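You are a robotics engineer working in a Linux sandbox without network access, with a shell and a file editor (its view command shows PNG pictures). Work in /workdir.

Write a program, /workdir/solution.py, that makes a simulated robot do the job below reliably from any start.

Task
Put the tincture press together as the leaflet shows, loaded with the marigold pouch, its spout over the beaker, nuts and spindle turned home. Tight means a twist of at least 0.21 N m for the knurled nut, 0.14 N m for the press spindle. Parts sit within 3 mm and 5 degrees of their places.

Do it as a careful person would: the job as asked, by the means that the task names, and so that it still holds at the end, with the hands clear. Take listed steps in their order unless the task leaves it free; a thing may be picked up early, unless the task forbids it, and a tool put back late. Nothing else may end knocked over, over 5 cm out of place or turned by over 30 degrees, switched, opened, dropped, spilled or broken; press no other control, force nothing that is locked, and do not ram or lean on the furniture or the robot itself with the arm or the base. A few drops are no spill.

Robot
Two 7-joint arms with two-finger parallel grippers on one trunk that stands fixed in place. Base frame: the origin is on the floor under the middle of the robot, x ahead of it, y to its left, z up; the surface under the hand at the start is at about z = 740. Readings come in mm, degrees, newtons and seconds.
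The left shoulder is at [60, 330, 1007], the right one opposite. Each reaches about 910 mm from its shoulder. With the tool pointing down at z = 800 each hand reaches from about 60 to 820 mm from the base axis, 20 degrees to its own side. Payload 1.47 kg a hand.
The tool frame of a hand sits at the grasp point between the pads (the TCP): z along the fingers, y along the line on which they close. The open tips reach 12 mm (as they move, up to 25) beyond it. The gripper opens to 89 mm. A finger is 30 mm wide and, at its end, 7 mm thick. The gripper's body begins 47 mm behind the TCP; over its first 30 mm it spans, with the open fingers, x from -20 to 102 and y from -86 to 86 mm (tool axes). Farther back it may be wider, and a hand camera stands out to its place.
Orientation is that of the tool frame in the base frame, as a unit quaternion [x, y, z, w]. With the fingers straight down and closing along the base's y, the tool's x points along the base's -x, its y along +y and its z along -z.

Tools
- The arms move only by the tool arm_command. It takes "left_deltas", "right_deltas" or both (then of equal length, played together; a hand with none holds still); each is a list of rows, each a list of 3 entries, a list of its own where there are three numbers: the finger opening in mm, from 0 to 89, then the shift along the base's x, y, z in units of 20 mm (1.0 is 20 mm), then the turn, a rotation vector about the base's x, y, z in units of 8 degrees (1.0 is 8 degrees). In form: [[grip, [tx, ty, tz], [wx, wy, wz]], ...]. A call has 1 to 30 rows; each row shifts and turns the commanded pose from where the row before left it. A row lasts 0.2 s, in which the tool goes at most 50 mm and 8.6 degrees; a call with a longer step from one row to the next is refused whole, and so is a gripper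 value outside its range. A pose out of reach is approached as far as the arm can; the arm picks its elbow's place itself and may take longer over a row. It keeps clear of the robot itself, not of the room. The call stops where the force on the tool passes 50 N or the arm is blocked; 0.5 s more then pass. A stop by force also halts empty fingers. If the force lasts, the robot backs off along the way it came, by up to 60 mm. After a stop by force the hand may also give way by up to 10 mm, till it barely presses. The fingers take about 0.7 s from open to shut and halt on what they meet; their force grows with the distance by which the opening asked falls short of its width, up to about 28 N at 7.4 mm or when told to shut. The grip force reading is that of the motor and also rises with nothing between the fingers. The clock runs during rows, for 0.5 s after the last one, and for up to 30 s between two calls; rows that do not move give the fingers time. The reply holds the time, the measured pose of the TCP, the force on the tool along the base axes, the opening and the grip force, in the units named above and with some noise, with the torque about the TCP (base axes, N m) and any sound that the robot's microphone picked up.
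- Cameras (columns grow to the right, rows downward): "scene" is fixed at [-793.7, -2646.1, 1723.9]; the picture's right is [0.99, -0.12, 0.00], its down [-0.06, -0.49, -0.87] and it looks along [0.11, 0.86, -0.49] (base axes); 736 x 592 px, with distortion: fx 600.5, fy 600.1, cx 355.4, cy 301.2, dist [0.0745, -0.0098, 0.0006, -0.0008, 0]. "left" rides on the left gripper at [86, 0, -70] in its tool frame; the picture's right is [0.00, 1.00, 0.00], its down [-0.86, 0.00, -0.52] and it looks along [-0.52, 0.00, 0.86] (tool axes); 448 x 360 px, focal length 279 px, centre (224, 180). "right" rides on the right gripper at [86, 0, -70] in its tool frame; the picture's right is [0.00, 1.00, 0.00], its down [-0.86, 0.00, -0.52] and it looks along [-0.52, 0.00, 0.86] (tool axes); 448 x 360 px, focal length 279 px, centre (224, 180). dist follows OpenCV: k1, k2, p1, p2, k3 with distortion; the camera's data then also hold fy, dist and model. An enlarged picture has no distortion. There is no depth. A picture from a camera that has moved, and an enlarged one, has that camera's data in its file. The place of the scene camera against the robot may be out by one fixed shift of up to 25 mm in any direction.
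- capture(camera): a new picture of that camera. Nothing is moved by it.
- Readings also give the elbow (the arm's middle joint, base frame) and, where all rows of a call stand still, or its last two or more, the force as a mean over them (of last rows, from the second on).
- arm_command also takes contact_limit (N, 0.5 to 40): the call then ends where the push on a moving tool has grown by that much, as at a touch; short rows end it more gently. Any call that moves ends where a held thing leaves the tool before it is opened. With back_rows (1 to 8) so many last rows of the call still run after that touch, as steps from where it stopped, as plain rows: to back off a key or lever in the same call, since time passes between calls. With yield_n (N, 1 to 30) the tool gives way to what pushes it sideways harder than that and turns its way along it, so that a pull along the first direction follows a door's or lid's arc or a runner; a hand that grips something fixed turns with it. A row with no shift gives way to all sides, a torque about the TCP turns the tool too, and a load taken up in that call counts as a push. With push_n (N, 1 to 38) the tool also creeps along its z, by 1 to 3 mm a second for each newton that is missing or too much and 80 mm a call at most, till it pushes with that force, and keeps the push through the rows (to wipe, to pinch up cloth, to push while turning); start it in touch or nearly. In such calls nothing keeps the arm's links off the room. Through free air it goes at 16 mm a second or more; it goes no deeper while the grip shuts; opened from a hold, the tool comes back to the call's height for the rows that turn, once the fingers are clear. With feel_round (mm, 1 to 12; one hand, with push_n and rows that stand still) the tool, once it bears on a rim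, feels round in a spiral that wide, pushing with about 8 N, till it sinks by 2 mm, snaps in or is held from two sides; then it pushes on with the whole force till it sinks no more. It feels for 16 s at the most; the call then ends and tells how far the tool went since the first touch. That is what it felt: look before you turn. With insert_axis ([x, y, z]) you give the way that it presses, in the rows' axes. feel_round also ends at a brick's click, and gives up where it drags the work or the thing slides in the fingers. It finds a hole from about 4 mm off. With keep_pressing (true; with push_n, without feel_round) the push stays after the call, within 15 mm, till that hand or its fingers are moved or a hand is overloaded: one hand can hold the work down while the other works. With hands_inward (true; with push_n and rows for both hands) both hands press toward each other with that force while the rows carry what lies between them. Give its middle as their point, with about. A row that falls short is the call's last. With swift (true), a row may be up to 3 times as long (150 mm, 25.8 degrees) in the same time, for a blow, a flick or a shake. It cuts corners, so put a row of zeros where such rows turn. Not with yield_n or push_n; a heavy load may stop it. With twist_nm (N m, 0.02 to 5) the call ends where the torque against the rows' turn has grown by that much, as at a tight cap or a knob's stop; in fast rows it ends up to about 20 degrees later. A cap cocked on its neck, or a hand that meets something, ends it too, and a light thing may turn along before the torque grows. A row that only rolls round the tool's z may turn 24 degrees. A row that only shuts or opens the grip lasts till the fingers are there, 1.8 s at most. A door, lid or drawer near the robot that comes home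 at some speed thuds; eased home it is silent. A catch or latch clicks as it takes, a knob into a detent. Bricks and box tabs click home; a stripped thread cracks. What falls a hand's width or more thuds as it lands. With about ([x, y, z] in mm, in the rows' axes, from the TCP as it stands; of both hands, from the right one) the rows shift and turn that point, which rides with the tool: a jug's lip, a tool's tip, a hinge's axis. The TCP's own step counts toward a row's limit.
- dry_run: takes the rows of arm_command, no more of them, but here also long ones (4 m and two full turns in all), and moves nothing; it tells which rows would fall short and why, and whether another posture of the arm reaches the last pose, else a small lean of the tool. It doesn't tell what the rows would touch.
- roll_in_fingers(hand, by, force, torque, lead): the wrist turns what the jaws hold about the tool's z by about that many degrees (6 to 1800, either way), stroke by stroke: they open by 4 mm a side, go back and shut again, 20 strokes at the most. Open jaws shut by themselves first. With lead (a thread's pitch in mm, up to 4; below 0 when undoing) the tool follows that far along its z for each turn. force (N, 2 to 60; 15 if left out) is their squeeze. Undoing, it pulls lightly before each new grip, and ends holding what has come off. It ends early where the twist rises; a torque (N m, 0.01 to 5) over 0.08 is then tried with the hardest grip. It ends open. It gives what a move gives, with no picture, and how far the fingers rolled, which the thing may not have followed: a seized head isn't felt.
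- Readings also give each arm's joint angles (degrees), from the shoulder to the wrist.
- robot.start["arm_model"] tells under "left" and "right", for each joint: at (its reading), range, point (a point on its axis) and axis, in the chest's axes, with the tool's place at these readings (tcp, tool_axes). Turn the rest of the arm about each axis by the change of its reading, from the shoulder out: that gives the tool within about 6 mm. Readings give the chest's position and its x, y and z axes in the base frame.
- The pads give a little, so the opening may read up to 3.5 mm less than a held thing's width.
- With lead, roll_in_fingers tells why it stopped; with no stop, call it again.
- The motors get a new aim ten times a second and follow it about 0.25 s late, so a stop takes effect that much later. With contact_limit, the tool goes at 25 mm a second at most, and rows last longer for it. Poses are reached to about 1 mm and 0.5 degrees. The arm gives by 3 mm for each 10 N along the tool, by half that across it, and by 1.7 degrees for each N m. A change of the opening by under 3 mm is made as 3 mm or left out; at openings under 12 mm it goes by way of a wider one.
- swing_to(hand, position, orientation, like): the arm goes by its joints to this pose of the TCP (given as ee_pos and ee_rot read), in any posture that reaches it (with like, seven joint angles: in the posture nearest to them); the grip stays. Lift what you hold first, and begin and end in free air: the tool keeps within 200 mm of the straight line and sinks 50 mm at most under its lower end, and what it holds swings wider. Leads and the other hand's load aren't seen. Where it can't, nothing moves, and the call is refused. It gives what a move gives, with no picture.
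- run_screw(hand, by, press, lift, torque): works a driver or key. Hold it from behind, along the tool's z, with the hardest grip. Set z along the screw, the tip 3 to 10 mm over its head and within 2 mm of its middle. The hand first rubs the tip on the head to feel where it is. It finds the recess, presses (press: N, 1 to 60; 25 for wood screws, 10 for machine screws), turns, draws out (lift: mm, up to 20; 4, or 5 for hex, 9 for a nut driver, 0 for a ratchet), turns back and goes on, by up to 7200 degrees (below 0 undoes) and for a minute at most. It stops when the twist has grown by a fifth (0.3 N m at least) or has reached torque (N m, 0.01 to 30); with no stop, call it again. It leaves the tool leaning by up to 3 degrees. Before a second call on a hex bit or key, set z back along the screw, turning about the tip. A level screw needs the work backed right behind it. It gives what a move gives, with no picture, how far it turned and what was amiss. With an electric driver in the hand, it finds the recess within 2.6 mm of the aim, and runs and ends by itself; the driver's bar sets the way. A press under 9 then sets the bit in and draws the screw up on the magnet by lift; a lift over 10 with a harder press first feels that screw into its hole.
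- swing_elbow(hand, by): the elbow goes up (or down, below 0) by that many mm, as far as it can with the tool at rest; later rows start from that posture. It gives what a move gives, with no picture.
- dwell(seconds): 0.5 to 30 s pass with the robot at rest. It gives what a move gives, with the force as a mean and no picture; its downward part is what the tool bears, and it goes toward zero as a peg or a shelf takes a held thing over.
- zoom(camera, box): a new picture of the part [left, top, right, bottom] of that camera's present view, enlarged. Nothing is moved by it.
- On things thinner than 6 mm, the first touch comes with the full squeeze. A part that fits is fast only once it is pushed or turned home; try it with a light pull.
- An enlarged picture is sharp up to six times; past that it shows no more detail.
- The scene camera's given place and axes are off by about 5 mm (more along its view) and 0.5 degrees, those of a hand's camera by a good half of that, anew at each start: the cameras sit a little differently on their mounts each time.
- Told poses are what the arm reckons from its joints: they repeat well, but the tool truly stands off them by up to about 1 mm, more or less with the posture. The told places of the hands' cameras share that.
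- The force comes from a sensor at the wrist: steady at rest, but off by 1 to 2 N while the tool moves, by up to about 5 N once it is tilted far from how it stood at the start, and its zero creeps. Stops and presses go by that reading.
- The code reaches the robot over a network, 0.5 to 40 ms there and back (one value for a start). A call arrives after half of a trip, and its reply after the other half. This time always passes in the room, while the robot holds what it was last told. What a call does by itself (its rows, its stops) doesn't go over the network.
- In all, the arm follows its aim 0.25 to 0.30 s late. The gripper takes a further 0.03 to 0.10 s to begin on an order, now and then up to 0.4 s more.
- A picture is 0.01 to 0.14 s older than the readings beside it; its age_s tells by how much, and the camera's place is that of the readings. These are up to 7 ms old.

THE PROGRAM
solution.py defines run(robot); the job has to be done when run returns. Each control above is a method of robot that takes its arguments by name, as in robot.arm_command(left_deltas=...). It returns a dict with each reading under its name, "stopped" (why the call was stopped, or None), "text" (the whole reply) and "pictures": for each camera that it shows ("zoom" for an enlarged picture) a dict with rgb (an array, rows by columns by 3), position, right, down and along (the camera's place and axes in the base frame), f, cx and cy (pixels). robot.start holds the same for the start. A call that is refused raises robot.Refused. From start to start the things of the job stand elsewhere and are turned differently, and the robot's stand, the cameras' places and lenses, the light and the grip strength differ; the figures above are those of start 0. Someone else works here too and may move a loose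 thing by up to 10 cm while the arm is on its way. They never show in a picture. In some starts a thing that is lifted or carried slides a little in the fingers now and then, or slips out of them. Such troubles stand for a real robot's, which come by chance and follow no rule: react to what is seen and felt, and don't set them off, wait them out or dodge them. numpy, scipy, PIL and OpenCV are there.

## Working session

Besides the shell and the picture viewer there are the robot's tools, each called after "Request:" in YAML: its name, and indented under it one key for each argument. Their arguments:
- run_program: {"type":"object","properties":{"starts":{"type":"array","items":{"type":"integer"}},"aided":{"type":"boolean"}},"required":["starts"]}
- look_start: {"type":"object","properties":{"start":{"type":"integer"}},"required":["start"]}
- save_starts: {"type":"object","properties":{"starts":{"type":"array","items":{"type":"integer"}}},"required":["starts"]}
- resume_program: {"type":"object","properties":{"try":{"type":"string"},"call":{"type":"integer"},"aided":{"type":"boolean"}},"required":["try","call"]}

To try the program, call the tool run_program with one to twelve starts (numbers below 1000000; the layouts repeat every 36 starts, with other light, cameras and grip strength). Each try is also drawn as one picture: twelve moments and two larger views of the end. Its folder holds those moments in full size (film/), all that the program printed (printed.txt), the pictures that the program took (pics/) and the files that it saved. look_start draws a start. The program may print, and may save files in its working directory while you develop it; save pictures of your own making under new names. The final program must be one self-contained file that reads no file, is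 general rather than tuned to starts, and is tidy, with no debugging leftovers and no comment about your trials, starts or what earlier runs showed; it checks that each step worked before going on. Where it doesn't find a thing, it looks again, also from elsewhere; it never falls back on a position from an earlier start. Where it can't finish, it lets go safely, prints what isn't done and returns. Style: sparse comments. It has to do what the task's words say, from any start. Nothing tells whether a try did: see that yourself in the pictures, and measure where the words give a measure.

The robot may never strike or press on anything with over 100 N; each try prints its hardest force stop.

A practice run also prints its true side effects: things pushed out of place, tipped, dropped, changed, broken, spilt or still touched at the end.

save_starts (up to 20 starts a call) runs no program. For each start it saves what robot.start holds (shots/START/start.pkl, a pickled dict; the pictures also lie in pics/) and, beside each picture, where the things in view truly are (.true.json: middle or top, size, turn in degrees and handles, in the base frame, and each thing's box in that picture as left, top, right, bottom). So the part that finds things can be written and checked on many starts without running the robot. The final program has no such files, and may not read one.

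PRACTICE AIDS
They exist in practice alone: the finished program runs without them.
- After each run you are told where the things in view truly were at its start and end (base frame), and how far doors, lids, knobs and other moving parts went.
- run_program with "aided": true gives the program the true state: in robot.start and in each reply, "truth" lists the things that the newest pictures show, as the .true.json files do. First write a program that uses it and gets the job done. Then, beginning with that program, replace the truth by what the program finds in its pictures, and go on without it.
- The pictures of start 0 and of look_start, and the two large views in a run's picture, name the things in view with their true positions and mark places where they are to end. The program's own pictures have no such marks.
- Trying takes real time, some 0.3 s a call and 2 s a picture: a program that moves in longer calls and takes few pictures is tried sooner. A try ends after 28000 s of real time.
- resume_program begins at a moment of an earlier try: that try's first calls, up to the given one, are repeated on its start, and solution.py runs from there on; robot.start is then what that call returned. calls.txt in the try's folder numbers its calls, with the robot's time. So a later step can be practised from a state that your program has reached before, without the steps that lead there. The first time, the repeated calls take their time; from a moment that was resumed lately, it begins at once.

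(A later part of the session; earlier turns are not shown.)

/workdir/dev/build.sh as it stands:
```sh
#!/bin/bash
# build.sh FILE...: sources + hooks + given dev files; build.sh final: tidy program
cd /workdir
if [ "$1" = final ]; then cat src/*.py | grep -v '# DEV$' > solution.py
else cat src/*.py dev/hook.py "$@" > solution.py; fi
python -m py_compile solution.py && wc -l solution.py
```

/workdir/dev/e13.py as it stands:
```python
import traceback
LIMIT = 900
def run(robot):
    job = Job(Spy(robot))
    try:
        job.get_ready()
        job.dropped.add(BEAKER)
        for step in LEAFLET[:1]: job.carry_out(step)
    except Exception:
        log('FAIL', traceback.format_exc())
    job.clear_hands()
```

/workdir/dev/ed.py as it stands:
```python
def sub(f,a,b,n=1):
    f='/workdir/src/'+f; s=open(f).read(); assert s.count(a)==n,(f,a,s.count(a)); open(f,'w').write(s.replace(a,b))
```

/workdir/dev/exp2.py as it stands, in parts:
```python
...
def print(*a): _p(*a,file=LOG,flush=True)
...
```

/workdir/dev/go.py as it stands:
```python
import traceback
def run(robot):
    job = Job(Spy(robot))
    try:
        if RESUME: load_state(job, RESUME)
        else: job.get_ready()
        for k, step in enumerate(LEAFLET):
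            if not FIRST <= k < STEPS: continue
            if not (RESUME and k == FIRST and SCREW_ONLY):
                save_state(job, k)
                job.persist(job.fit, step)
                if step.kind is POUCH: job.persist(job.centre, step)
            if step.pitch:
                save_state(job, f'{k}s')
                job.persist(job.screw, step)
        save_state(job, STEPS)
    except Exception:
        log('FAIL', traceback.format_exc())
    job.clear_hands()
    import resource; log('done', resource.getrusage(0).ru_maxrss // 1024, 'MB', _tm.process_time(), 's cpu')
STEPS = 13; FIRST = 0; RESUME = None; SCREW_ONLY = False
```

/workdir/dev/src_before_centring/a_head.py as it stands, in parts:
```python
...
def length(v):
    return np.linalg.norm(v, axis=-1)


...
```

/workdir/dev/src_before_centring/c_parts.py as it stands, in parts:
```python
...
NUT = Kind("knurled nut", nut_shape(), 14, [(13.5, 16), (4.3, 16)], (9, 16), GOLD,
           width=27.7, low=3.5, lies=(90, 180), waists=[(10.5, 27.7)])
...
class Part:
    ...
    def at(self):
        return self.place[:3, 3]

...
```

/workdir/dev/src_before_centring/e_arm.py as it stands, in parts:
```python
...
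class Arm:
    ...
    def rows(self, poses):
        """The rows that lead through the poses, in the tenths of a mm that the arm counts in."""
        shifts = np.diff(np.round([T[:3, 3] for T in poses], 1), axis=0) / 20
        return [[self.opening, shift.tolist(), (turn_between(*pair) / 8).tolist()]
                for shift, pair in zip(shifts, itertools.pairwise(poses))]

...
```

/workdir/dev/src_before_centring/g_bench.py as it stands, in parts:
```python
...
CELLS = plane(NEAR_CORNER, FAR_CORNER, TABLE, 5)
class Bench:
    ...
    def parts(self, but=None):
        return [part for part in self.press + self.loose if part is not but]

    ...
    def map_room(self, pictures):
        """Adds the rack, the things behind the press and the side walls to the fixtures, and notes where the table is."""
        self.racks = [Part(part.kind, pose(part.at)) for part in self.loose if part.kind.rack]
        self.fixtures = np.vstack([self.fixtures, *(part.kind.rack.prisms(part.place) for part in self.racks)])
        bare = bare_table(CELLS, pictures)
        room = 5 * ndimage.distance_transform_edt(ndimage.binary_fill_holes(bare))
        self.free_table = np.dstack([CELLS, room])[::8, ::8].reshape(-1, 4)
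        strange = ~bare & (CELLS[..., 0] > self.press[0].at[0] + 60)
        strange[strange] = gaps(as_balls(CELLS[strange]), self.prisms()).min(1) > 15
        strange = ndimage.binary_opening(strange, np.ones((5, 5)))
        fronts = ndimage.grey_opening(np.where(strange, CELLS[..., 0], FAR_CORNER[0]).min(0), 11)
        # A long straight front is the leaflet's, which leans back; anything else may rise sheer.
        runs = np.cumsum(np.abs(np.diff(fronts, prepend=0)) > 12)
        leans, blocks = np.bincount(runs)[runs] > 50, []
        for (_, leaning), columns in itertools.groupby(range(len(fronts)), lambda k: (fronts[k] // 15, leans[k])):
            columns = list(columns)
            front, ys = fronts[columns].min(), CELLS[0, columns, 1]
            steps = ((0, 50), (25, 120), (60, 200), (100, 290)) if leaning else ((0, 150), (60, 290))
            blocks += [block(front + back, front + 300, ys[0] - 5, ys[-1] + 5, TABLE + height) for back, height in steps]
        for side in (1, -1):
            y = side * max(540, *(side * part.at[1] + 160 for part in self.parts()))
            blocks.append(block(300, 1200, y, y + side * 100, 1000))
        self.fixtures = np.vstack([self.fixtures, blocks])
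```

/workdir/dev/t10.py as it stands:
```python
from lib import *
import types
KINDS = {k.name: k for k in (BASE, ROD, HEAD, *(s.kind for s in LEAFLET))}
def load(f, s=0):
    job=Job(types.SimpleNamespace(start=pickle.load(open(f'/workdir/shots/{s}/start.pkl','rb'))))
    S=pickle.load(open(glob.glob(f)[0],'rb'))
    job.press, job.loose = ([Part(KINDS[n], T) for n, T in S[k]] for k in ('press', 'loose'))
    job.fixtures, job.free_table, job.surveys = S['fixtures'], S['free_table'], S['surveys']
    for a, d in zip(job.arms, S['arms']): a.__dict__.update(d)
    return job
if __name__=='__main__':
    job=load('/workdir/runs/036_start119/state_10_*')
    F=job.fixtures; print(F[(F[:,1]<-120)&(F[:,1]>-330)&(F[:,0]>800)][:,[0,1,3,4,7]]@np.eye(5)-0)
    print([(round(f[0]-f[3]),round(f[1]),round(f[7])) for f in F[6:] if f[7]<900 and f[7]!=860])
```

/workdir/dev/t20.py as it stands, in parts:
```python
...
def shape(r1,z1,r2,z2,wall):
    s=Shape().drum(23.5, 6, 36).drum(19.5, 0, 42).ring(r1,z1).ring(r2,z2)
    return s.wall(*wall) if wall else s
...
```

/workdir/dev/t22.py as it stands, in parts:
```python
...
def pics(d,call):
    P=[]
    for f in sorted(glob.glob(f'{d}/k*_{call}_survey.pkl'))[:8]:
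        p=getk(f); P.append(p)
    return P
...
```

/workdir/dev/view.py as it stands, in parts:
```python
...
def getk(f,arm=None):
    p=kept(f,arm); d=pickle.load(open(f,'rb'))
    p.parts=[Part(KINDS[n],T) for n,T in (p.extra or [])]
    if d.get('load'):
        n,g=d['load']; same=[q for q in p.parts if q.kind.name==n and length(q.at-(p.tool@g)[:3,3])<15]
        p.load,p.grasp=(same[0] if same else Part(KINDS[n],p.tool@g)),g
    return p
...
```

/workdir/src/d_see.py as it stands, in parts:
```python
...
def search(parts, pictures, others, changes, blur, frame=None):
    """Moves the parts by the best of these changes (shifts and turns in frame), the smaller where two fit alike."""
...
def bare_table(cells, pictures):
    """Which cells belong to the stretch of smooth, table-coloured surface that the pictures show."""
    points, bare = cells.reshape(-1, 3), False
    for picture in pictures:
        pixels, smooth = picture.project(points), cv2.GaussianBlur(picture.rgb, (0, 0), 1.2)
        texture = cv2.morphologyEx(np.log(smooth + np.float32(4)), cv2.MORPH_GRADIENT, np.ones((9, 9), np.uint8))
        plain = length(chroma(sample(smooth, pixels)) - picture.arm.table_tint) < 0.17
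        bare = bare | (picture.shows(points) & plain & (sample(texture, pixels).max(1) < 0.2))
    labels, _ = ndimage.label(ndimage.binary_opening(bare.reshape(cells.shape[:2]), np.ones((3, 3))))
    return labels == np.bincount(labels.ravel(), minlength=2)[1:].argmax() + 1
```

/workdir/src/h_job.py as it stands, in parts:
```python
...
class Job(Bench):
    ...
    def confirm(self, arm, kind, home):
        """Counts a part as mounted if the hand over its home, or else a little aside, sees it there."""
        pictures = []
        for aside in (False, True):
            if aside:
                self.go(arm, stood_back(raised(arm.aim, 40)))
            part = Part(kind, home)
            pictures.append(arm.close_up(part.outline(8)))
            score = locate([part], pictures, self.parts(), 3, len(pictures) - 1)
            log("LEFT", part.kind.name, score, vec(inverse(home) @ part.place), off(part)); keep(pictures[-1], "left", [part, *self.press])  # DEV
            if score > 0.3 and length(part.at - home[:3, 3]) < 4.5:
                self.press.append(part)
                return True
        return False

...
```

View /tmp/a.png

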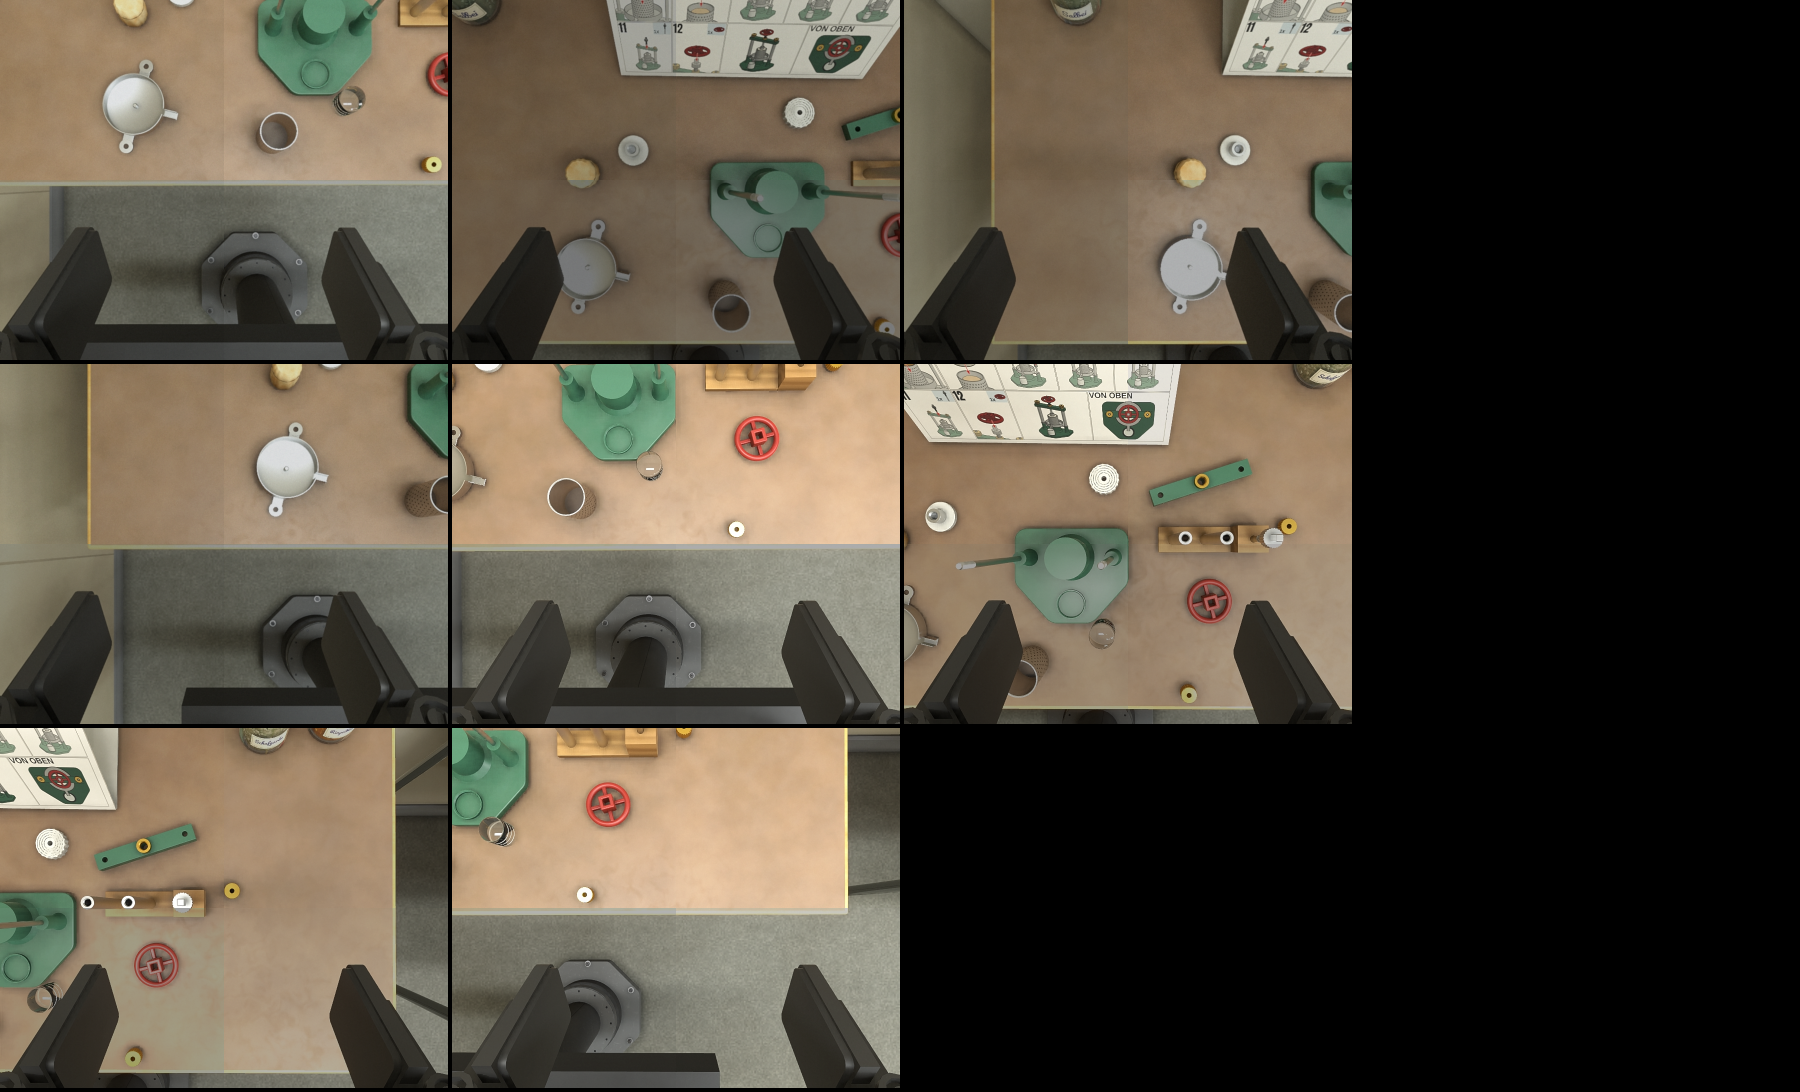

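```bash
cd /workdir/dev && python - <<'EOF'
from ed import sub
sub('d_see.py','''    labels, _ = ndimage.label(ndimage.binary_opening(bare.reshape(cells.shape[:2]), np.ones((3, 3))))
''','''    bare = ndimage.binary_opening(bare.reshape(cells.shape[:2]), np.ones((3, 3)))
    # The table's front edge runs right across; a gap in that line must not let the floor in.
    bare[ndimage.binary_erosion(bare, np.ones((3, 1))).mean(1) < 0.25] = False
    labels, _ = ndimage.label(bare)
''')
sub('g_bench.py','''        self.free_table = np.dstack([CELLS, room])[::8, ::8].reshape(-1, 4)
''','''        stands = np.array([part.at for part in self.parts()])
        among = ((CELLS > stands.min(0) - 10) & (CELLS < stands.max(0) + 10))[..., :2].all(-1)
        self.free_table = np.dstack([CELLS, room * among])[::8, ::8].reshape(-1, 4)
''')
EOF
cat > t44.py <<'EOF'
from view import *
from multiprocessing import Pool
def one(d):
    fs=sorted(glob.glob(d+'/k*_survey.pkl'))[:8]
    if len(fs)<8: return None
    try: pics=[getk(f) for f in fs]
    except Exception: return None
    bare=bare_table(CELLS,pics); rows=np.flatnonzero(bare.any(1)); cols=np.flatnonzero(bare.any(0))
    P=np.array([p.at for p in pics[0].parts])
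    return f"{d[-14:]} x {CELLS[rows[0],0,0]:.0f}..{CELLS[rows[-1],0,0]:.0f} y {CELLS[0,cols[0],1]:.0f}..{CELLS[0,cols[-1],1]:.0f} press {P[0,0]:.0f} front-press {CELLS[rows[0],0,0]-P[0,0]:.0f} nearest-front {P[:,0].min()-CELLS[rows[0],0,0]:.0f} minrow {np.min(bare.mean(1)[rows[2]:][CELLS[rows[2]:,0,0]<P[0,0]+120]):.2f}"
with Pool(6) as p:
    seen=set()
    for r in p.map(one,sorted(glob.glob('/workdir/runs/0[345]*'))):
        if r:
            k=int(r.split()[0].split('start')[1])%36
            if k not in seen or '052' in r: print(r); seen.add(k)
EOF
python t44.py; cat ../runs/0[34]*/log.txt | grep " LEFT " | python -c "
import sys,re,collections,numpy as np
R=collections.defaultdict(list)
for l in sys.stdin:
    m=re.search(r'LEFT ([a-z ]+) (-?[\d.]+)',l); R[m[1]].append(float(m[2]))
for k,v in R.items(): print(k,len(v),np.sort(v)[:6],np.median(v))"
```

```text
s/040_start144 x 305..970 y -700..570 press 558 front-press -253 nearest-front 59 minrow 0.59
s/040_start145 x 305..970 y -680..620 press 558 front-press -253 nearest-front 42 minrow 0.59
s/040_start146 x 455..1030 y -680..620 press 708 front-press -253 nearest-front 19 minrow 0.53
s/040_start147 x 400..1040 y -675..615 press 658 front-press -258 nearest-front 54 minrow 0.58
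s/040_start148 x 255..920 y -580..715 press 509 front-press -254 nearest-front 51 minrow 0.60
s/040_start149 x 355..1020 y -580..715 press 609 front-press -254 nearest-front 57 minrow 0.57
s/040_start150 x 305..970 y -675..615 press 558 front-press -253 nearest-front 22 minrow 0.63
s/040_start151 x 450..1035 y -680..620 press 708 front-press -258 nearest-front 25 minrow 0.54
s/040_start155 x 405..1030 y -700..570 press 658 front-press -253 nearest-front 54 minrow 0.58
s/041_start153 x 405..1035 y -580..715 press 659 front-press -254 nearest-front 88 minrow 0.62
s/041_start156 x 255..920 y -580..715 press 508 front-press -253 nearest-front 61 minrow 0.57
s/041_start157 x 355..1020 y -625..665 press 608 front-press -253 nearest-front 48 minrow 0.60
s/041_start158 x 355..1020 y -675..615 press 608 front-press -253 nearest-front 40 minrow 0.62
s/041_start159 x 255..920 y -580..715 press 508 front-press -253 nearest-front 58 minrow 0.64
s/041_start160 x 405..1025 y -580..715 press 658 front-press -253 nearest-front 25 minrow 0.52
s/041_start161 x 350..1020 y -635..670 press 608 front-press -258 nearest-front -5 minrow 0.62
ns/042_start19 x 305..970 y -630..665 press 558 front-press -253 nearest-front 48 minrow 0.60
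ns/042_start20 x 305..970 y -700..570 press 558 front-press -253 nearest-front 41 minrow 0.60
ns/042_start24 x 205..870 y -630..665 press 457 front-press -252 nearest-front 60 minrow 0.56
ns/042_start27 x 355..1020 y -680..615 press 608 front-press -253 nearest-front 99 minrow 0.61
ns/043_start21 x 305..970 y -580..715 press 558 front-press -253 nearest-front 47 minrow 0.60
ns/043_start23 x 455..1035 y -630..670 press 708 front-press -253 nearest-front 53 minrow 0.50
ns/043_start25 x 455..1035 y -630..670 press 708 front-press -253 nearest-front 64 minrow 0.56
ns/043_start26 x 305..970 y -700..565 press 558 front-press -253 nearest-front 32 minrow 0.57
ns/043_start28 x 205..870 y -630..670 press 458 front-press -253 nearest-front 58 minrow 0.58
ns/045_start29 x 355..1020 y -530..715 press 608 front-press -253 nearest-front 42 minrow 0.58
ns/045_start30 x 405..1030 y -580..715 press 658 front-press -253 nearest-front 44 minrow 0.60
ns/045_start31 x 450..1030 y -700..570 press 708 front-press -258 nearest-front 29 minrow 0.50
ns/045_start32 x 355..1020 y -530..715 press 608 front-press -253 nearest-front 52 minrow 0.52
ns/045_start34 x 450..1040 y -530..715 press 708 front-press -258 nearest-front 78 minrow 0.49
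ns/045_start35 x 405..1025 y -700..570 press 659 front-press -254 nearest-front 29 minrow 0.55
ns/046_start44 x 405..1035 y -655..715 press 659 front-press -254 nearest-front 59 minrow 0.42
ns/046_start46 x 450..1030 y -630..665 press 708 front-press -258 nearest-front 17 minrow 0.61
ns/052_start38 x 450..1035 y -680..615 press 708 front-press -258 nearest-front 23 minrow 0.57
beaker 43 [0.67 0.71 0.73 0.77 0.79 0.8 ] 0.82
juice pan 46 [0.72 0.72 0.73 0.73 0.73 0.73] 0.755
drain plate 41 [0.87 0.88 0.88 0.88 0.88 0.88] 0.91
press basket 41 [0.65 0.65 0.66 0.66 0.67 0.67] 0.72
marigold pouch 39 [0.75 0.75 0.76 0.76 0.76 0.76] 0.79
pressing plate 22 [0.71 0.71 0.72 0.72 0.73 0.74] 0.75
spacer tube 44 [0.61 0.62 0.62 0.63 0.64 0.64] 0.705
crossbar 22 [0.72 0.73 0.73 0.73 0.73 0.74] 0.75
handwheel 18 [0.73 0.74 0.75 0.76 0.76 0.77] 0.77
```

```bash
cd /workdir/dev && python - <<'EOF'
from ed import sub
sub('h_job.py','''            if score > 0.3 and length(part.at - home[:3, 3]) < 4.5:''','''            if score > 0.47 and length(part.at - home[:3, 3]) < 4.5:''')
EOF
grep -H "RELAY" ../runs/04[0-7]*/log.txt | grep -v "e9" | awk '$NF==0.0 && $(NF-1)==0.0' | cut -c8-220; cat t17.py; cat t37.py | head -60
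```

```text
/045_start38/log.txt:[645 594s rt606] PLAN juice pan RELAY 76.84 left 4.9 [-14.08  -0.     0.  ] [-45.  -0.  -0.] [577.39 281.01 740.  ] [580. 180. 740.] 0.0 0.0
/045_start38/log.txt:[719 639s rt666] PLAN juice pan RELAY 76.84 left 4.9 [-16.82  -0.     0.  ] [-45.  -0.   0.] [579.01 270.93 740.  ] [580. 180. 740.] 0.0 0.0
/046_start43/log.txt:[140 140s rt136] PLAN juice pan RELAY 77.26 left 4.9 [16.4 -0.   0. ] [-95.  -0.   0.] [549.38 308.38 740.  ] [540. 220. 740.] 0.0 0.0
/047_start43/log.txt:[140 139s rt135] PLAN juice pan RELAY 77.39 left 4.9 [16.41 -0.    0.  ] [-95.  -0.   0.] [550.08 307.93 740.  ] [540. 220. 740.] 0.0 0.0
from t10 import *
import time
def hop(job,arm,goal):
    arm.aim=route(arm,goal,job.prisms())[-1]
import lib
for f in sorted(sum((glob.glob(f'/workdir/runs/{a}/state_0_*') for a in sys.argv[1:]),[])):
    job=load(f); line=f'{f.split("/")[3]} {job.press[0].at[:2].astype(int)} F{len(job.fixtures)} '; t0=time.process_time(); cost=[0]
    lib.log=lambda *a: cost.__setitem__(0,a[3]) if a[0]=='PLAN' else None
    for st in LEAFLET:
        k=st.kind
        if st.onto is HEAD: job.press.append(Part(HEAD,raised(job.press[-1].place,99)@spin(20)))
        try:
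            for _ in range(3):
                part,c,direct=job.plan(st); arm=c.arm; arm.gap=arm.opening=c.width+PLAY
                if cost[0]>60 or not direct: line+=f"{k.name.split()[-1][:4]} {arm.hand[0]}{tool_angles(c.hold)[1]:.0f} w{c.width}:{cost[0]:.0f}{'' if direct else ' RELAY'+str(c.target[:2,3].astype(int))} "
                for a in job.arms: a.aim=a.rest
                if direct:
                    over=raised(c.target,job.rise(st))@c.hold; g=job.guides(st)
                    for stand in ([stood_back(over)] if len(g)==1 else [stood_back(pose((r.at-over[:3,3])*(1,1,0))@over) for r in g]): hop(job,arm,stand)
                    hop(job,arm,raised(c.target,st.depth+25)@c.hold)
                hop(job,arm,raised(c.source@c.hold,HOVER))
                job.loose.remove(part); arm.load,arm.grasp=part,inverse(c.hold); arm.gap=arm.opening=c.width; arm.aim=raised(c.source@c.hold,k.lift)
                if direct: hop(job,arm,stood_back(over)); hop(job,arm,over)
                else: hop(job,arm,raised(c.target,k.lift)@c.hold)
                arm.load=None; part.place=raised(c.target,-st.sink*direct); (job.press if direct else job.loose).append(part)
                if direct: break
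            if st.pitch:
                a,start,sweep=best_stroke(job.arms,part,job.prisms(but=part))
                if sweep<100: line+=f'sweep {k.name[-3:]} {a.hand[0]}{sweep} '
                a.aim=a.rest; hop(job,a,raised(start,35+st.sink))
        except Trouble as e:
            line+=f'!!! {k.name}: {e} '
            for a in job.arms: a.load=None
            job.press.append(Part(k,raised(job.seat(st),-st.sink)))
    print(line,f'{time.process_time()-t0:.0f}s',flush=True)
from t10 import *
import time, lib, multiprocessing as mp, os
def work(f):
    job=load(f); rng=np.random.default_rng(1); out=[]
    for st in LEAFLET:
        k=st.kind
        if st.onto is HEAD: job.press.append(Part(HEAD,raised(job.press[-1].place,99)@spin(20)))
        try: part,c,direct=job.plan(st)
        except Trouble as e: out.append((k.name,'base',f,0,0)); part=next(p for p in job.loose if p.kind is k); c=None
        if not k.rack:
            home=part.place; n=0; loose=job.loose
            job.loose=[p for p in loose if p is part or p.kind is not k]
            for _ in range(60):
                part.place=pose(rng.uniform(50,100)*heading(rng.uniform(0,360)))@home
                pr=np.vstack([job.fixtures[:4]]+[p.shape.prisms(p.place) for p in job.parts(but=part)]); pr[:,6]=0
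                if gaps(as_balls(apply(part.place,part.shape.corners())*(1,1,0)),pr).min()<10: continue
                cell=job.free_table[length(job.free_table[:,:2]-part.at[:2]).argmin()]
                if cell[3]<k.radius*0.7: continue
                far=min(length((part.at-a.shoulder)[:2]) for a in job.arms)
                try: job.plan(st); out.append((k.name,'ok',f,part.at[:2].round(),far))
                except Trouble: out.append((k.name,'no',f,part.at[:2].round(),far))
                n+=1
                if n==int(os.environ.get('N',4)): break
            part.place=home; job.loose=loose
        job.loose.remove(part); part.place=raised(job.seat(st),-st.sink); job.press.append(part)
    return out
if __name__=='__main__':
    fs=sorted(sum((glob.glob(f'/workdir/runs/{a}/state_0_*') for a in sys.argv[1:]),[]))
    R=sum(mp.Pool(4).map(work,fs),[])
    pickle.dump(R,open('/tmp/R37.pkl','wb'))
    print(len(fs),collections.Counter(r[1] for r in R))
    for r in R:
        if r[1]!='ok': print(r[0],r[1],r[2].split('/')[3],r[3],round(r[4]))
```

```bash
cd /workdir/dev && sed 's/^    job=load(f); line=/    job=load(f); S=np.array([p.at for p in job.parts()]); F=job.free_table; F[:,3]*=((F[:,:3]>S.min(0)-10)\&(F[:,:3]<S.max(0)+10))[:,:2].all(1); line=/' t17.py > t45.py && (for a in '040*' '041*' '043*' '03[5-9]*'; do python t45.py "$a" > /tmp/t45_${a:0:3}.txt 2>&1 & done; wait; cat /tmp/t45_*.txt | cut -c1-200)
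```

```text
036_start110 [708 -29] F136 pan l-0 w4.9:78 RELAY[619 179] plat r36 w51.3:69 cros r25 w23.7:99 RELAY[620 139]  5s
036_start115 [708 -30] F152 pan l-0 w4.9:79 RELAY[580 220]  3s
036_start116 [657 120] F154 cros r5 w28:63 RELAY[ 580 -260]  5s
036_start118 [706  20] F136 cros r25 w23.7:112 RELAY[580 260]  4s
036_start119 [658 -79] F136 !!! knurled nut: no arm can bring the knurled nut to its place  6s
036_start126 [658  19] F136 pan l-0 w4.9:70 RELAY[620 300]  4s
036_start130 [658 119] F156 plat l20 w51.3:61 cros r-10 w23.7:86 RELAY[ 500 -140]  5s
036_start141 [607 119] F134 cros l-0 w23.7:80 RELAY[660 460]  5s
040_start144 [558 -79] F56  2s
040_start145 [558 -29] F76  3s
040_start146 [708 -29] F46 pan l-0 w4.9:78 RELAY[619 179] plat r36 w51.3:65 cros r20 w23.7:98 RELAY[580 180]  3s
040_start147 [657 -30] F72  2s
040_start148 [508  70] F82  3s
040_start149 [608  70] F52  2s
040_start150 [558 -30] F74  3s
040_start151 [707 -30] F72 pan l-0 w4.9:79 RELAY[580 220]  2s
040_start155 [657 -79] F72  2s
041_start153 [658  71] F80  2s
041_start156 [508  69] F70  3s
041_start157 [607  18] F72  2s
041_start158 [608 -30] F68  2s
041_start159 [508  69] F62  3s
041_start160 [658  70] F78  2s
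041_start161 [608  21] F62  2s
041_start191 [657 -79] F66  2s
043_start19 [558  20] F60  2s
043_start20 [558 -80] F52  2s
043_start21 [557  70] F74  3s
043_start23 [708  20] F70  2s
043_start24 [457  19] F58  3s
043_start25 [708  20] F60  2s
043_start26 [557 -79] F66  3s
043_start27 [607 -29] F72  2s
043_start28 [458  19] F72  3s
```

```bash
cd /workdir && dev/build.sh dev/e13.py
```

```text
1977 solution.py
```

Request:
resume_program:
  try: "045_start38"
  call: 547
  aided: true

```text
start 38: the program ran to its end; ended at 819 s after 328 calls; force stops 0; side effects: none; picture: runs/053_start38/film.png
truly, at the start (base frame, mm): small beaker middle [502.0, -93.0, 759.0], turned 104.0 degrees; juice pan middle [574.0, 269.0, 750.0], turned -14.0 degrees; drain plate middle [843.0, -86.0, 746.0], turned -37.0 degrees; press basket middle [522.0, 42.0, 771.0], turned -83.0 degrees; marigold pouch middle [769.0, 346.0, 761.0], turned -152.0 degrees; pressing plate middle [779.0, 201.0, 752.0], turned -157.0 degrees; spacer tube middle [738.0, -205.0, 804.0], turned -90.0 degrees; spacer tube middle [738.0, -260.0, 804.0], turned -90.0 degrees; crossbar middle [836.0, -251.0, 752.0], turned 108.0 degrees; handwheel middle [631.0, -268.0, 750.0], turned 105.0 degrees; knurled nut middle [760.0, -401.0, 748.0], turned 165.0 degrees; knurled nut middle [473.0, -231.0, 748.0], turned -130.0 degrees; press spindle middle [738.0, -330.0, 802.0], turned -90.0 degrees
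truly, at the end (base frame, mm): small beaker middle [628.0, -30.0, 773.0], turned 138.0 degrees; juice pan middle [574.0, 269.0, 750.0], turned -14.0 degrees; drain plate middle [843.0, -86.0, 746.0], turned -37.0 degrees; press basket middle [522.0, 42.0, 771.0], turned -83.0 degrees; marigold pouch middle [739.0, 284.0, 761.0], turned -152.0 degrees; pressing plate middle [779.0, 201.0, 752.0], turned -157.0 degrees; spacer tube middle [738.0, -205.0, 804.0], turned -90.0 degrees; spacer tube middle [738.0, -260.0, 804.0], turned -90.0 degrees; crossbar middle [836.0, -251.0, 752.0], turned 108.0 degrees; handwheel middle [631.0, -268.0, 750.0], turned 105.0 degrees; knurled nut middle [760.0, -401.0, 748.0], turned 165.0 degrees; knurled nut middle [473.0, -231.0, 748.0], turned -130.0 degrees; press spindle middle [738.0, -330.0, 802.0], turned -90.0 degrees
```

```bash
cd /workdir && grep -E "PLAN|rim|lies|TROUBLE|SURVEY|hover|LEFT|spotted beaker" runs/053_start38/log.txt | cut -c1-210; cd dev; python t17.py '036_start119' '040_start155' '041_start191'; python - <<'EOF'
from t10 import *
for d in ('036_start119','040_start155'):
    job=load(glob.glob(f'/workdir/runs/{d}/state_0_*')[0]); print([p.at[:2].round() for p in job.loose if p.kind is NUT])
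EOF
```

```text
[105 582s rt69] spotted beaker 0.6 [580.23 -84.29 740.  ] 0.0 0.0
[105 582s rt69] SURVEY missing [] odd {'small beaker': ([580.0, -84.0, 759.0], 180, 123.0)}
[105 582s rt69] PLAN beaker direct 8.57 right 41.3 [40.  5.  0.] [0.09 5.   0.  ] [580.23 -84.29 740.  ] [627.51 -29.79 755.03] 0.0 0.0
[121 610s rt88] hover beaker 0.63 [0.25 0.86 0.  ] LYING err [0.5 0.6 0. ] tilt 180/0.0 yaw 123.0/0 centre [580.0, -84.0, 759.0]
[121 610s rt88] lies [(0.63, 0), (0.23, 90)]
[121 610s rt88] rim 166.82 1.02
[121 610s rt89] PLAN beaker RELAY 578.67 left 41.3 [30. 60.  0.] [-150.  -45.   -0.] [580.48 -83.44 778.  ] [540.   -60.   768.34] 180.0 75.0
[127 621s rt96] hover beaker 0.48 [-0.82 -0.78  0.  ] LYING err [-0.3 -0.2  0. ] tilt 180/180.0 yaw 123.0/-50 centre [580.0, -84.0, 759.0]
[127 621s rt96] lies [(0.48, 180), (0.66, 0), (0.27, 90)]
[127 621s rt96] rim 180.33 0.71
[200 678s rt158] spotted beaker 0.43 [576.51 -40.07 761.  ] -150.24 90.0
[200 678s rt158] SURVEY missing [] odd {'small beaker': ([562.0, -46.0, 761.0], 90, -60.0)}
[200 678s rt159] PLAN beaker RELAY 527.61 left 41.3 [-150.24  -30.      0.  ] [ 0. 60.  0.] [576.51 -40.07 761.  ] [ 580.   -140.    748.45] 90.0 0.0
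[206 691s rt166] hover beaker 0.62 [2.97 4.02 0.  ] LYING err [1.  0.5 0. ] tilt 90/90.0 yaw -60.0/-150 centre [562.0, -46.0, 761.0]
[206 691s rt166] lies [(0.62, 90), (0.2, 0)]
[206 691s rt166] rim 118.18 0.89
[206 691s rt166] PLAN beaker RELAY 544.74 right 41.3 [ 29.83 -20.     0.  ] [-70.  40.   0.] [546.52 -54.95 761.  ] [ 580.  -380.   750.5] 90.0 30.0
[212 702s rt173] hover beaker 0.7 [-1.16 -0.61  0.  ] LYING err [-0.1 -0.2  0. ] tilt 90/90.0 yaw -60.0/30 centre [562.0, -46.0, 761.0]
[212 702s rt173] lies [(0.7, 90), (0.42, 0)]
[212 702s rt173] rim 109.87 0.25
[286 755s rt224] spotted beaker 0.66 [ 577.21 -370.22  740.  ] 0.0 0.0
[286 755s rt224] SURVEY missing [] odd {'small beaker': ([584.0, -389.0, 766.0], 30, -166.0)}
[286 755s rt224] PLAN beaker direct 8.56 right 41.3 [70. 10.  0.] [ 0.05 10.    0.  ] [ 577.21 -370.22  740.  ] [628.49 -29.95 755.03] 0.0 0.0
[302 775s rt237] hover beaker 0.74 [ 0.61 -0.71  0.  ] ERR [-0.2  0.1  0. ] yaw -151.0 tilt 0/0.0 true [ 578. -371.  740.]
[302 775s rt237] lies [(0.74, 0), (0.24, 90)]
[302 775s rt237] rim 175.04 0.35
[323 807s rt272] LEFT beaker 0.84 [ 0.69 -0.43  0.    0.    0.    0.  ] ERR [ 0.6 -0.4  0.6] yaw 138.0 tilt 0/0.0 true [628. -30. 754.]
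036_start119 [658 -79] F136 !!! knurled nut: no arm can bring the knurled nut to its place  8s
040_start155 [657 -79] F72  2s
041_start191 [657 -79] F66  2s
[array([ 879., -251.]), array([ 460., -226.])]
[array([ 878., -250.]), array([ 459., -226.])]
```

```bash
cd /workdir && dev/build.sh dev/go.py
```

```text
1987 solution.py
```

Request:
run_program:
  starts: [65,66,67,68,70,71,108,109,74]
  aided: true

```text
start 65: the program ran to its end; ended at 1360 s after 899 calls; force stops 0; side effects: none; picture: runs/054_start65/film.png
truly, at the start (base frame, mm): small beaker middle [397.0, 6.0, 759.0], turned -97.0 degrees; juice pan middle [488.0, 350.0, 750.0], turned 98.0 degrees; drain plate middle [407.0, 86.0, 746.0], turned -165.0 degrees; press basket middle [432.0, 514.0, 771.0], turned 102.0 degrees; marigold pouch middle [679.0, 381.0, 761.0], turned -107.0 degrees; pressing plate middle [726.0, 83.0, 752.0], turned 99.0 degrees; spacer tube middle [638.0, -55.0, 804.0], turned -90.0 degrees; spacer tube middle [638.0, -110.0, 804.0], turned -90.0 degrees; crossbar middle [465.0, -61.0, 752.0], turned -1.0 degrees; handwheel middle [544.0, -289.0, 750.0], turned -107.0 degrees; knurled nut middle [532.0, -11.0, 748.0], turned -114.0 degrees; knurled nut middle [765.0, -168.0, 748.0], turned -3.0 degrees; press spindle middle [638.0, -180.0, 802.0], turned -90.0 degrees; press base middle [576.0, 120.0, 846.0], turned -90.0 degrees
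truly, at the end (base frame, mm): small beaker middle [528.0, 120.0, 773.0], turned -17.0 degrees; juice pan middle [596.0, 120.0, 808.0], turned -90.0 degrees; press basket middle [609.0, 120.0, 833.0], turned 22.0 degrees; pressing plate middle [609.0, 120.0, 868.0], turned 89.0 degrees; spacer tube middle [608.0, 192.0, 859.0], turned -110.0 degrees; spacer tube middle [608.0, 49.0, 859.0], turned -71.0 degrees; crossbar middle [608.0, 120.0, 927.0], turned -90.0 degrees; handwheel middle [608.0, 120.0, 978.0], turned -98.0 degrees; knurled nut middle [608.0, 192.0, 939.0], turned -51.0 degrees; knurled nut middle [608.0, 48.0, 939.0], turned 31.0 degrees; press spindle middle [608.0, 120.0, 927.0], turned -98.0 degrees

start 66: the program ran to its end; ended at 1472 s after 1012 calls; force stops 0; side effects: none; picture: runs/054_start66/film.png
truly, at the start (base frame, mm): small beaker middle [450.0, 69.0, 759.0], turned -157.0 degrees; juice pan middle [563.0, 349.0, 750.0], turned -83.0 degrees; drain plate middle [742.0, 240.0, 746.0], turned -126.0 degrees; press basket middle [748.0, 338.0, 771.0], turned 37.0 degrees; marigold pouch middle [835.0, 386.0, 761.0], turned -100.0 degrees; pressing plate middle [462.0, -115.0, 752.0], turned -30.0 degrees; spacer tube middle [688.0, -105.0, 804.0], turned -90.0 degrees; spacer tube middle [688.0, -160.0, 804.0], turned -90.0 degrees; crossbar middle [737.0, -316.0, 752.0], turned -27.0 degrees; handwheel middle [518.0, -222.0, 750.0], turned -91.0 degrees; knurled nut middle [477.0, 8.0, 748.0], turned -9.0 degrees; knurled nut middle [641.0, -95.0, 748.0], turned -172.0 degrees; press spindle middle [688.0, -230.0, 802.0], turned -90.0 degrees; press base middle [626.0, 70.0, 846.0], turned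 -90.0 degrees
truly, at the end (base frame, mm): small beaker middle [578.0, 71.0, 773.0], turned -97.0 degrees; juice pan middle [647.0, 70.0, 808.0], turned -90.0 degrees; press basket middle [659.0, 71.0, 833.0], turned -33.0 degrees; marigold pouch middle [659.0, 70.0, 835.0], turned -158.0 degrees; pressing plate middle [659.0, 71.0, 868.0], turned -21.0 degrees; spacer tube middle [659.0, 142.0, 859.0], turned -127.0 degrees; spacer tube middle [658.0, -2.0, 859.0], turned -128.0 degrees; crossbar middle [658.0, 71.0, 927.0], turned 90.0 degrees; handwheel middle [659.0, 71.0, 978.0], turned -21.0 degrees; knurled nut middle [658.0, 142.0, 939.0], turned 65.0 degrees; knurled nut middle [658.0, -2.0, 939.0], turned 149.0 degrees; press spindle middle [658.0, 71.0, 927.0], turned -110.0 degrees

start 67: the program ran to its end; ended at 1404 s after 969 calls; force stops 0; side effects: none; picture: runs/054_start67/film.png
truly, at the start (base frame, mm): small beaker middle [515.0, -122.0, 759.0], turned 99.0 degrees; juice pan middle [600.0, 133.0, 750.0], turned 4.0 degrees; drain plate middle [747.0, 205.0, 746.0], turned -13.0 degrees; press basket middle [758.0, 71.0, 771.0], turned 12.0 degrees; marigold pouch middle [530.0, 335.0, 761.0], turned -122.0 degrees; pressing plate middle [479.0, 12.0, 752.0], turned 136.0 degrees; spacer tube middle [738.0, -255.0, 804.0], turned -90.0 degrees; spacer tube middle [738.0, -310.0, 804.0], turned -90.0 degrees; crossbar middle [758.0, -497.0, 752.0], turned -125.0 degrees; handwheel middle [577.0, -506.0, 750.0], turned -112.0 degrees; knurled nut middle [625.0, -305.0, 748.0], turned -152.0 degrees; knurled nut middle [863.0, -293.0, 748.0], turned -124.0 degrees; press spindle middle [738.0, -380.0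, 802.0], turned -90.0 degrees; press base middle [676.0, -80.0, 846.0], turned -90.0 degrees
truly, at the end (base frame, mm): small beaker middle [628.0, -80.0, 773.0], turned 79.0 degrees; juice pan middle [697.0, -79.0, 808.0], turned -90.0 degrees; drain plate middle [708.0, -79.0, 808.0], turned 47.0 degrees; press basket middle [708.0, -80.0, 833.0], turned 72.0 degrees; marigold pouch middle [707.0, -79.0, 835.0], turned 157.0 degrees; pressing plate middle [708.0, -79.0, 868.0], turned 56.0 degrees; spacer tube middle [708.0, -8.0, 859.0], turned -128.0 degrees; spacer tube middle [708.0, -152.0, 859.0], turned -48.0 degrees; crossbar middle [708.0, -79.0, 927.0], turned -90.0 degrees; handwheel middle [708.0, -79.0, 978.0], turned -5.0 degrees; knurled nut middle [708.0, -8.0, 939.0], turned -52.0 degrees; knurled nut middle [708.0, -152.0, 939.0], turned -86.0 degrees; press spindle middle [708.0, -79.0, 927.0], turned -93.0 degrees

start 68: the program ran to its end; ended at 1553 s after 1160 calls; force stops 0; side effects: none; picture: runs/054_start68/film.png
truly, at the start (base frame, mm): small beaker middle [459.0, -46.0, 759.0], turned 54.0 degrees; juice pan middle [491.0, 576.0, 750.0], turned -150.0 degrees; drain plate middle [407.0, 263.0, 746.0], turned 141.0 degrees; press basket middle [721.0, 334.0, 771.0], turned 142.0 degrees; marigold pouch middle [727.0, 203.0, 761.0], turned -161.0 degrees; pressing plate middle [537.0, 427.0, 752.0], turned 120.0 degrees; spacer tube middle [638.0, -55.0, 804.0], turned -90.0 degrees; spacer tube middle [638.0, -110.0, 804.0], turned -90.0 degrees; crossbar middle [550.0, -135.0, 752.0], turned -79.0 degrees; handwheel middle [420.0, -220.0, 750.0], turned -156.0 degrees; knurled nut middle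 [526.0, -323.0, 748.0], turned -70.0 degrees; knurled nut middle [672.0, -301.0, 748.0], turned 90.0 degrees; press spindle middle [638.0, -180.0, 802.0], turned -90.0 degrees; press base middle [576.0, 120.0, 846.0], turned -90.0 degrees
truly, at the end (base frame, mm): small beaker middle [528.0, 120.0, 773.0], turned 94.0 degrees; juice pan middle [596.0, 120.0, 808.0], turned -90.0 degrees; press basket middle [609.0, 119.0, 833.0], turned 122.0 degrees; pressing plate middle [609.0, 120.0, 868.0], turned 58.0 degrees; spacer tube middle [608.0, 193.0, 859.0], turned -110.0 degrees; spacer tube middle [608.0, 48.0, 859.0], turned -60.0 degrees; crossbar middle [608.0, 120.0, 927.0], turned -90.0 degrees; handwheel middle [608.0, 120.0, 978.0], turned -98.0 degrees; knurled nut middle [608.0, 48.0, 939.0], turned -144.0 degrees; knurled nut middle [608.0, 192.0, 939.0], turned 39.0 degrees; press spindle middle [608.0, 120.0, 927.0], turned -98.0 degrees

start 70: the program ran to its end; ended at 1502 s after 1035 calls; force stops 0; side effects: none; picture: runs/054_start70/film.png
truly, at the start (base frame, mm): small beaker middle [545.0, 210.0, 759.0], turned -78.0 degrees; juice pan middle [589.0, 430.0, 750.0], turned 96.0 degrees; drain plate middle [714.0, 303.0, 746.0], turned -82.0 degrees; press basket middle [726.0, 481.0, 771.0], turned -46.0 degrees; marigold pouch middle [855.0, 348.0, 761.0], turned -11.0 degrees; pressing plate middle [528.0, -13.0, 752.0], turned -28.0 degrees; spacer tube middle [738.0, -55.0, 804.0], turned -90.0 degrees; spacer tube middle [738.0, -110.0, 804.0], turned -90.0 degrees; crossbar middle [570.0, -201.0, 752.0], turned 173.0 degrees; handwheel middle [552.0, -339.0, 750.0], turned -135.0 degrees;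 knurled nut middle [684.0, -257.0, 748.0], turned 84.0 degrees; knurled nut middle [541.0, 292.0, 748.0], turned -45.0 degrees; press spindle middle [738.0, -180.0, 802.0], turned -90.0 degrees; press base middle [676.0, 120.0, 846.0], turned -90.0 degrees
truly, at the end (base frame, mm): small beaker middle [629.0, 120.0, 773.0], turned -28.0 degrees; juice pan middle [696.0, 121.0, 808.0], turned -90.0 degrees; press basket middle [708.0, 121.0, 833.0], turned -96.0 degrees; pressing plate middle [707.0, 120.0, 868.0], turned 32.0 degrees; spacer tube middle [708.0, 192.0, 859.0], turned -108.0 degrees; spacer tube middle [708.0, 48.0, 859.0], turned -126.0 degrees; crossbar middle [708.0, 119.0, 927.0], turned 90.0 degrees; handwheel middle [708.0, 120.0, 978.0], turned -178.0 degrees; knurled nut middle [708.0, 48.0, 939.0], turned 23.0 degrees; knurled nut middle [708.0, 192.0, 939.0], turned 18.0 degrees; press spindle middle [708.0, 119.0, 927.0], turned 3.0 degrees

start 71: the program ran to its end; ended at 1354 s after 914 calls; force stops 0; side effects: none; picture: runs/054_start71/film.png
truly, at the start (base frame, mm): small beaker middle [434.0, -73.0, 759.0], turned -113.0 degrees; juice pan middle [525.0, 142.0, 750.0], turned -100.0 degrees; drain plate middle [662.0, 155.0, 746.0], turned -136.0 degrees; press basket middle [668.0, 282.0, 771.0], turned 70.0 degrees; marigold pouch middle [774.0, 340.0, 761.0], turned -175.0 degrees; pressing plate middle [469.0, -156.0, 752.0], turned -154.0 degrees; spacer tube middle [688.0, -255.0, 804.0], turned -90.0 degrees; spacer tube middle [688.0, -310.0, 804.0], turned -90.0 degrees; crossbar middle [752.0, -212.0, 752.0], turned -87.0 degrees; handwheel middle [744.0, -488.0, 750.0], turned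 -159.0 degrees; knurled nut middle [739.0, -338.0, 748.0], turned 131.0 degrees; knurled nut middle [544.0, -296.0, 748.0], turned -110.0 degrees; press spindle middle [688.0, -380.0, 802.0], turned -90.0 degrees; press base middle [626.0, -80.0, 846.0], turned -90.0 degrees
truly, at the end (base frame, mm): small beaker middle [579.0, -80.0, 773.0], turned -143.0 degrees; juice pan middle [647.0, -80.0, 808.0], turned -90.0 degrees; drain plate middle [659.0, -81.0, 808.0], turned 164.0 degrees; press basket middle [659.0, -81.0, 833.0], turned 1.0 degrees; marigold pouch middle [659.0, -80.0, 835.0], turned 115.0 degrees; pressing plate middle [659.0, -80.0, 868.0], turned 156.0 degrees; spacer tube middle [658.0, -7.0, 859.0], turned -129.0 degrees; spacer tube middle [658.0, -152.0, 859.0], turned -2.0 degrees; crossbar middle [658.0, -79.0, 927.0], turned -90.0 degrees; handwheel middle [658.0, -79.0, 978.0], turned 180.0 degrees; knurled nut middle [658.0, -152.0, 939.0], turned 136.0 degrees; knurled nut middle [658.0, -8.0, 939.0], turned 167.0 degrees; press spindle middle [658.0, -79.0, 927.0], turned -88.0 degrees

start 108: the program ran to its end; ended at 1475 s after 1043 calls; force stops 0; side effects: none; picture: runs/054_start108/film.png
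truly, at the start (base frame, mm): small beaker middle [364.0, -181.0, 759.0], turned 38.0 degrees; juice pan middle [467.0, 150.0, 750.0], turned 100.0 degrees; drain plate middle [678.0, -17.0, 746.0], turned -45.0 degrees; press basket middle [716.0, 262.0, 771.0], turned 30.0 degrees; marigold pouch middle [698.0, 383.0, 761.0], turned 99.0 degrees; pressing plate middle [621.0, 145.0, 752.0], turned -169.0 degrees; spacer tube middle [588.0, -255.0, 804.0], turned -90.0 degrees; spacer tube middle [588.0, -310.0, 804.0], turned -90.0 degrees; crossbar middle [448.0, -281.0, 752.0], turned -161.0 degrees; handwheel middle [456.0, -390.0, 750.0], turned 27.0 degrees; knurled nut middle [368.0, -119.0, 748.0], turned 78.0 degrees; knurled nut middle [713.0, -344.0, 748.0], turned -61.0 degrees; press spindle middle [588.0, -380.0, 802.0], turned -90.0 degrees; press base middle [526.0, -80.0, 846.0], turned -90.0 degrees; leaflet middle [854.0, -126.0, 873.0], turned -90.0 degrees
truly, at the end (base frame, mm): small beaker middle [479.0, -81.0, 773.0], turned 128.0 degrees; juice pan middle [546.0, -80.0, 808.0], turned -90.0 degrees; press basket middle [558.0, -79.0, 833.0], turned -10.0 degrees; pressing plate middle [558.0, -80.0, 868.0], turned -163.0 degrees; spacer tube middle [558.0, -151.0, 859.0], turned -79.0 degrees; spacer tube middle [558.0, -8.0, 859.0], turned 180.0 degrees; crossbar middle [557.0, -79.0, 927.0], turned -90.0 degrees; handwheel middle [557.0, -79.0, 978.0], turned 3.0 degrees; knurled nut middle [558.0, -8.0, 939.0], turned 55.0 degrees; knurled nut middle [558.0, -152.0, 939.0], turned -20.0 degrees; press spindle middle [557.0, -79.0, 927.0], turned 3.0 degrees

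start 109: the program ran to its end; ended at 1363 s after 901 calls; force stops 1, the hardest at 50 N; side effects: none; picture: runs/054_start109/film.png
truly, at the start (base frame, mm): small beaker middle [348.0, -122.0, 759.0], turned -150.0 degrees; juice pan middle [431.0, 224.0, 750.0], turned 171.0 degrees; drain plate middle [575.0, 252.0, 746.0], turned 139.0 degrees; press basket middle [714.0, 319.0, 771.0], turned 5.0 degrees; marigold pouch middle [531.0, 372.0, 761.0], turned -127.0 degrees; pressing plate middle [625.0, 135.0, 752.0], turned 141.0 degrees; spacer tube middle [588.0, -205.0, 804.0], turned -90.0 degrees; spacer tube middle [588.0, -260.0, 804.0], turned -90.0 degrees; crossbar middle [652.0, -461.0, 752.0], turned 96.0 degrees; handwheel middle [469.0, -267.0, 750.0], turned 157.0 degrees; knurled nut middle [633.0, -272.0, 748.0], turned 154.0 degrees; knurled nut middle [404.0, -20.0, 748.0], turned -82.0 degrees; press spindle middle [588.0, -330.0, 802.0], turned -90.0 degrees; press base middle [526.0, -30.0, 846.0], turned -90.0 degrees
truly, at the end (base frame, mm): small beaker middle [478.0, -29.0, 773.0], turned -90.0 degrees; juice pan middle [547.0, -30.0, 808.0], turned -90.0 degrees; drain plate middle [558.0, -30.0, 808.0], turned 129.0 degrees; press basket middle [559.0, -30.0, 833.0], turned -34.0 degrees; marigold pouch middle [559.0, -31.0, 835.0], turned -118.0 degrees; pressing plate middle [558.0, -31.0, 868.0], turned 151.0 degrees; spacer tube middle [558.0, -102.0, 859.0], turned -79.0 degrees; spacer tube middle [557.0, 42.0, 859.0], turned -140.0 degrees; crossbar middle [559.0, -31.0, 927.0], turned -90.0 degrees; handwheel middle [559.0, -30.0, 978.0], turned -174.0 degrees; knurled nut middle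 [558.0, -102.0, 939.0], turned 116.0 degrees; knurled nut middle [558.0, 42.0, 939.0], turned 32.0 degrees; press spindle middle [559.0, -31.0, 927.0], turned -82.0 degrees

start 74: the program ran to its end; ended at 1659 s after 1130 calls; force stops 0; side effects: none; picture: runs/054_start74/film.png
truly, at the start (base frame, mm): small beaker middle [502.0, -93.0, 759.0], turned 104.0 degrees; juice pan middle [574.0, 269.0, 750.0], turned -14.0 degrees; drain plate middle [843.0, -86.0, 746.0], turned -37.0 degrees; press basket middle [522.0, 42.0, 771.0], turned -83.0 degrees; marigold pouch middle [769.0, 346.0, 761.0], turned -152.0 degrees; pressing plate middle [779.0, 201.0, 752.0], turned -157.0 degrees; spacer tube middle [738.0, -205.0, 804.0], turned -90.0 degrees; spacer tube middle [738.0, -260.0, 804.0], turned -90.0 degrees; crossbar middle [836.0, -251.0, 752.0], turned 108.0 degrees; handwheel middle [631.0, -268.0, 750.0], turned 105.0 degrees; knurled nut middle [760.0, -401.0, 748.0], turned 165.0 degrees; knurled nut middle [473.0, -231.0, 748.0], turned -130.0 degrees; press spindle middle [738.0, -330.0, 802.0], turned -90.0 degrees; press base middle [676.0, -30.0, 846.0], turned -90.0 degrees
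truly, at the end (base frame, mm): small beaker middle [628.0, -30.0, 773.0], turned -6.0 degrees; juice pan middle [696.0, -30.0, 808.0], turned -90.0 degrees; press basket middle [708.0, -28.0, 833.0], turned -43.0 degrees; pressing plate middle [708.0, -29.0, 868.0], turned -113.0 degrees; spacer tube middle [708.0, 43.0, 859.0], turned -129.0 degrees; spacer tube middle [708.0, -102.0, 859.0], turned -121.0 degrees; crossbar middle [708.0, -30.0, 927.0], turned -90.0 degrees; handwheel middle [707.0, -30.0, 978.0], turned -8.0 degrees; knurled nut middle [708.0, -102.0, 939.0], turned 122.0 degrees; knurled nut middle [708.0, 42.0, 939.0], turned -89.0 degrees; press spindle middle [708.0, -30.0, 927.0], turned -98.0 degrees
```

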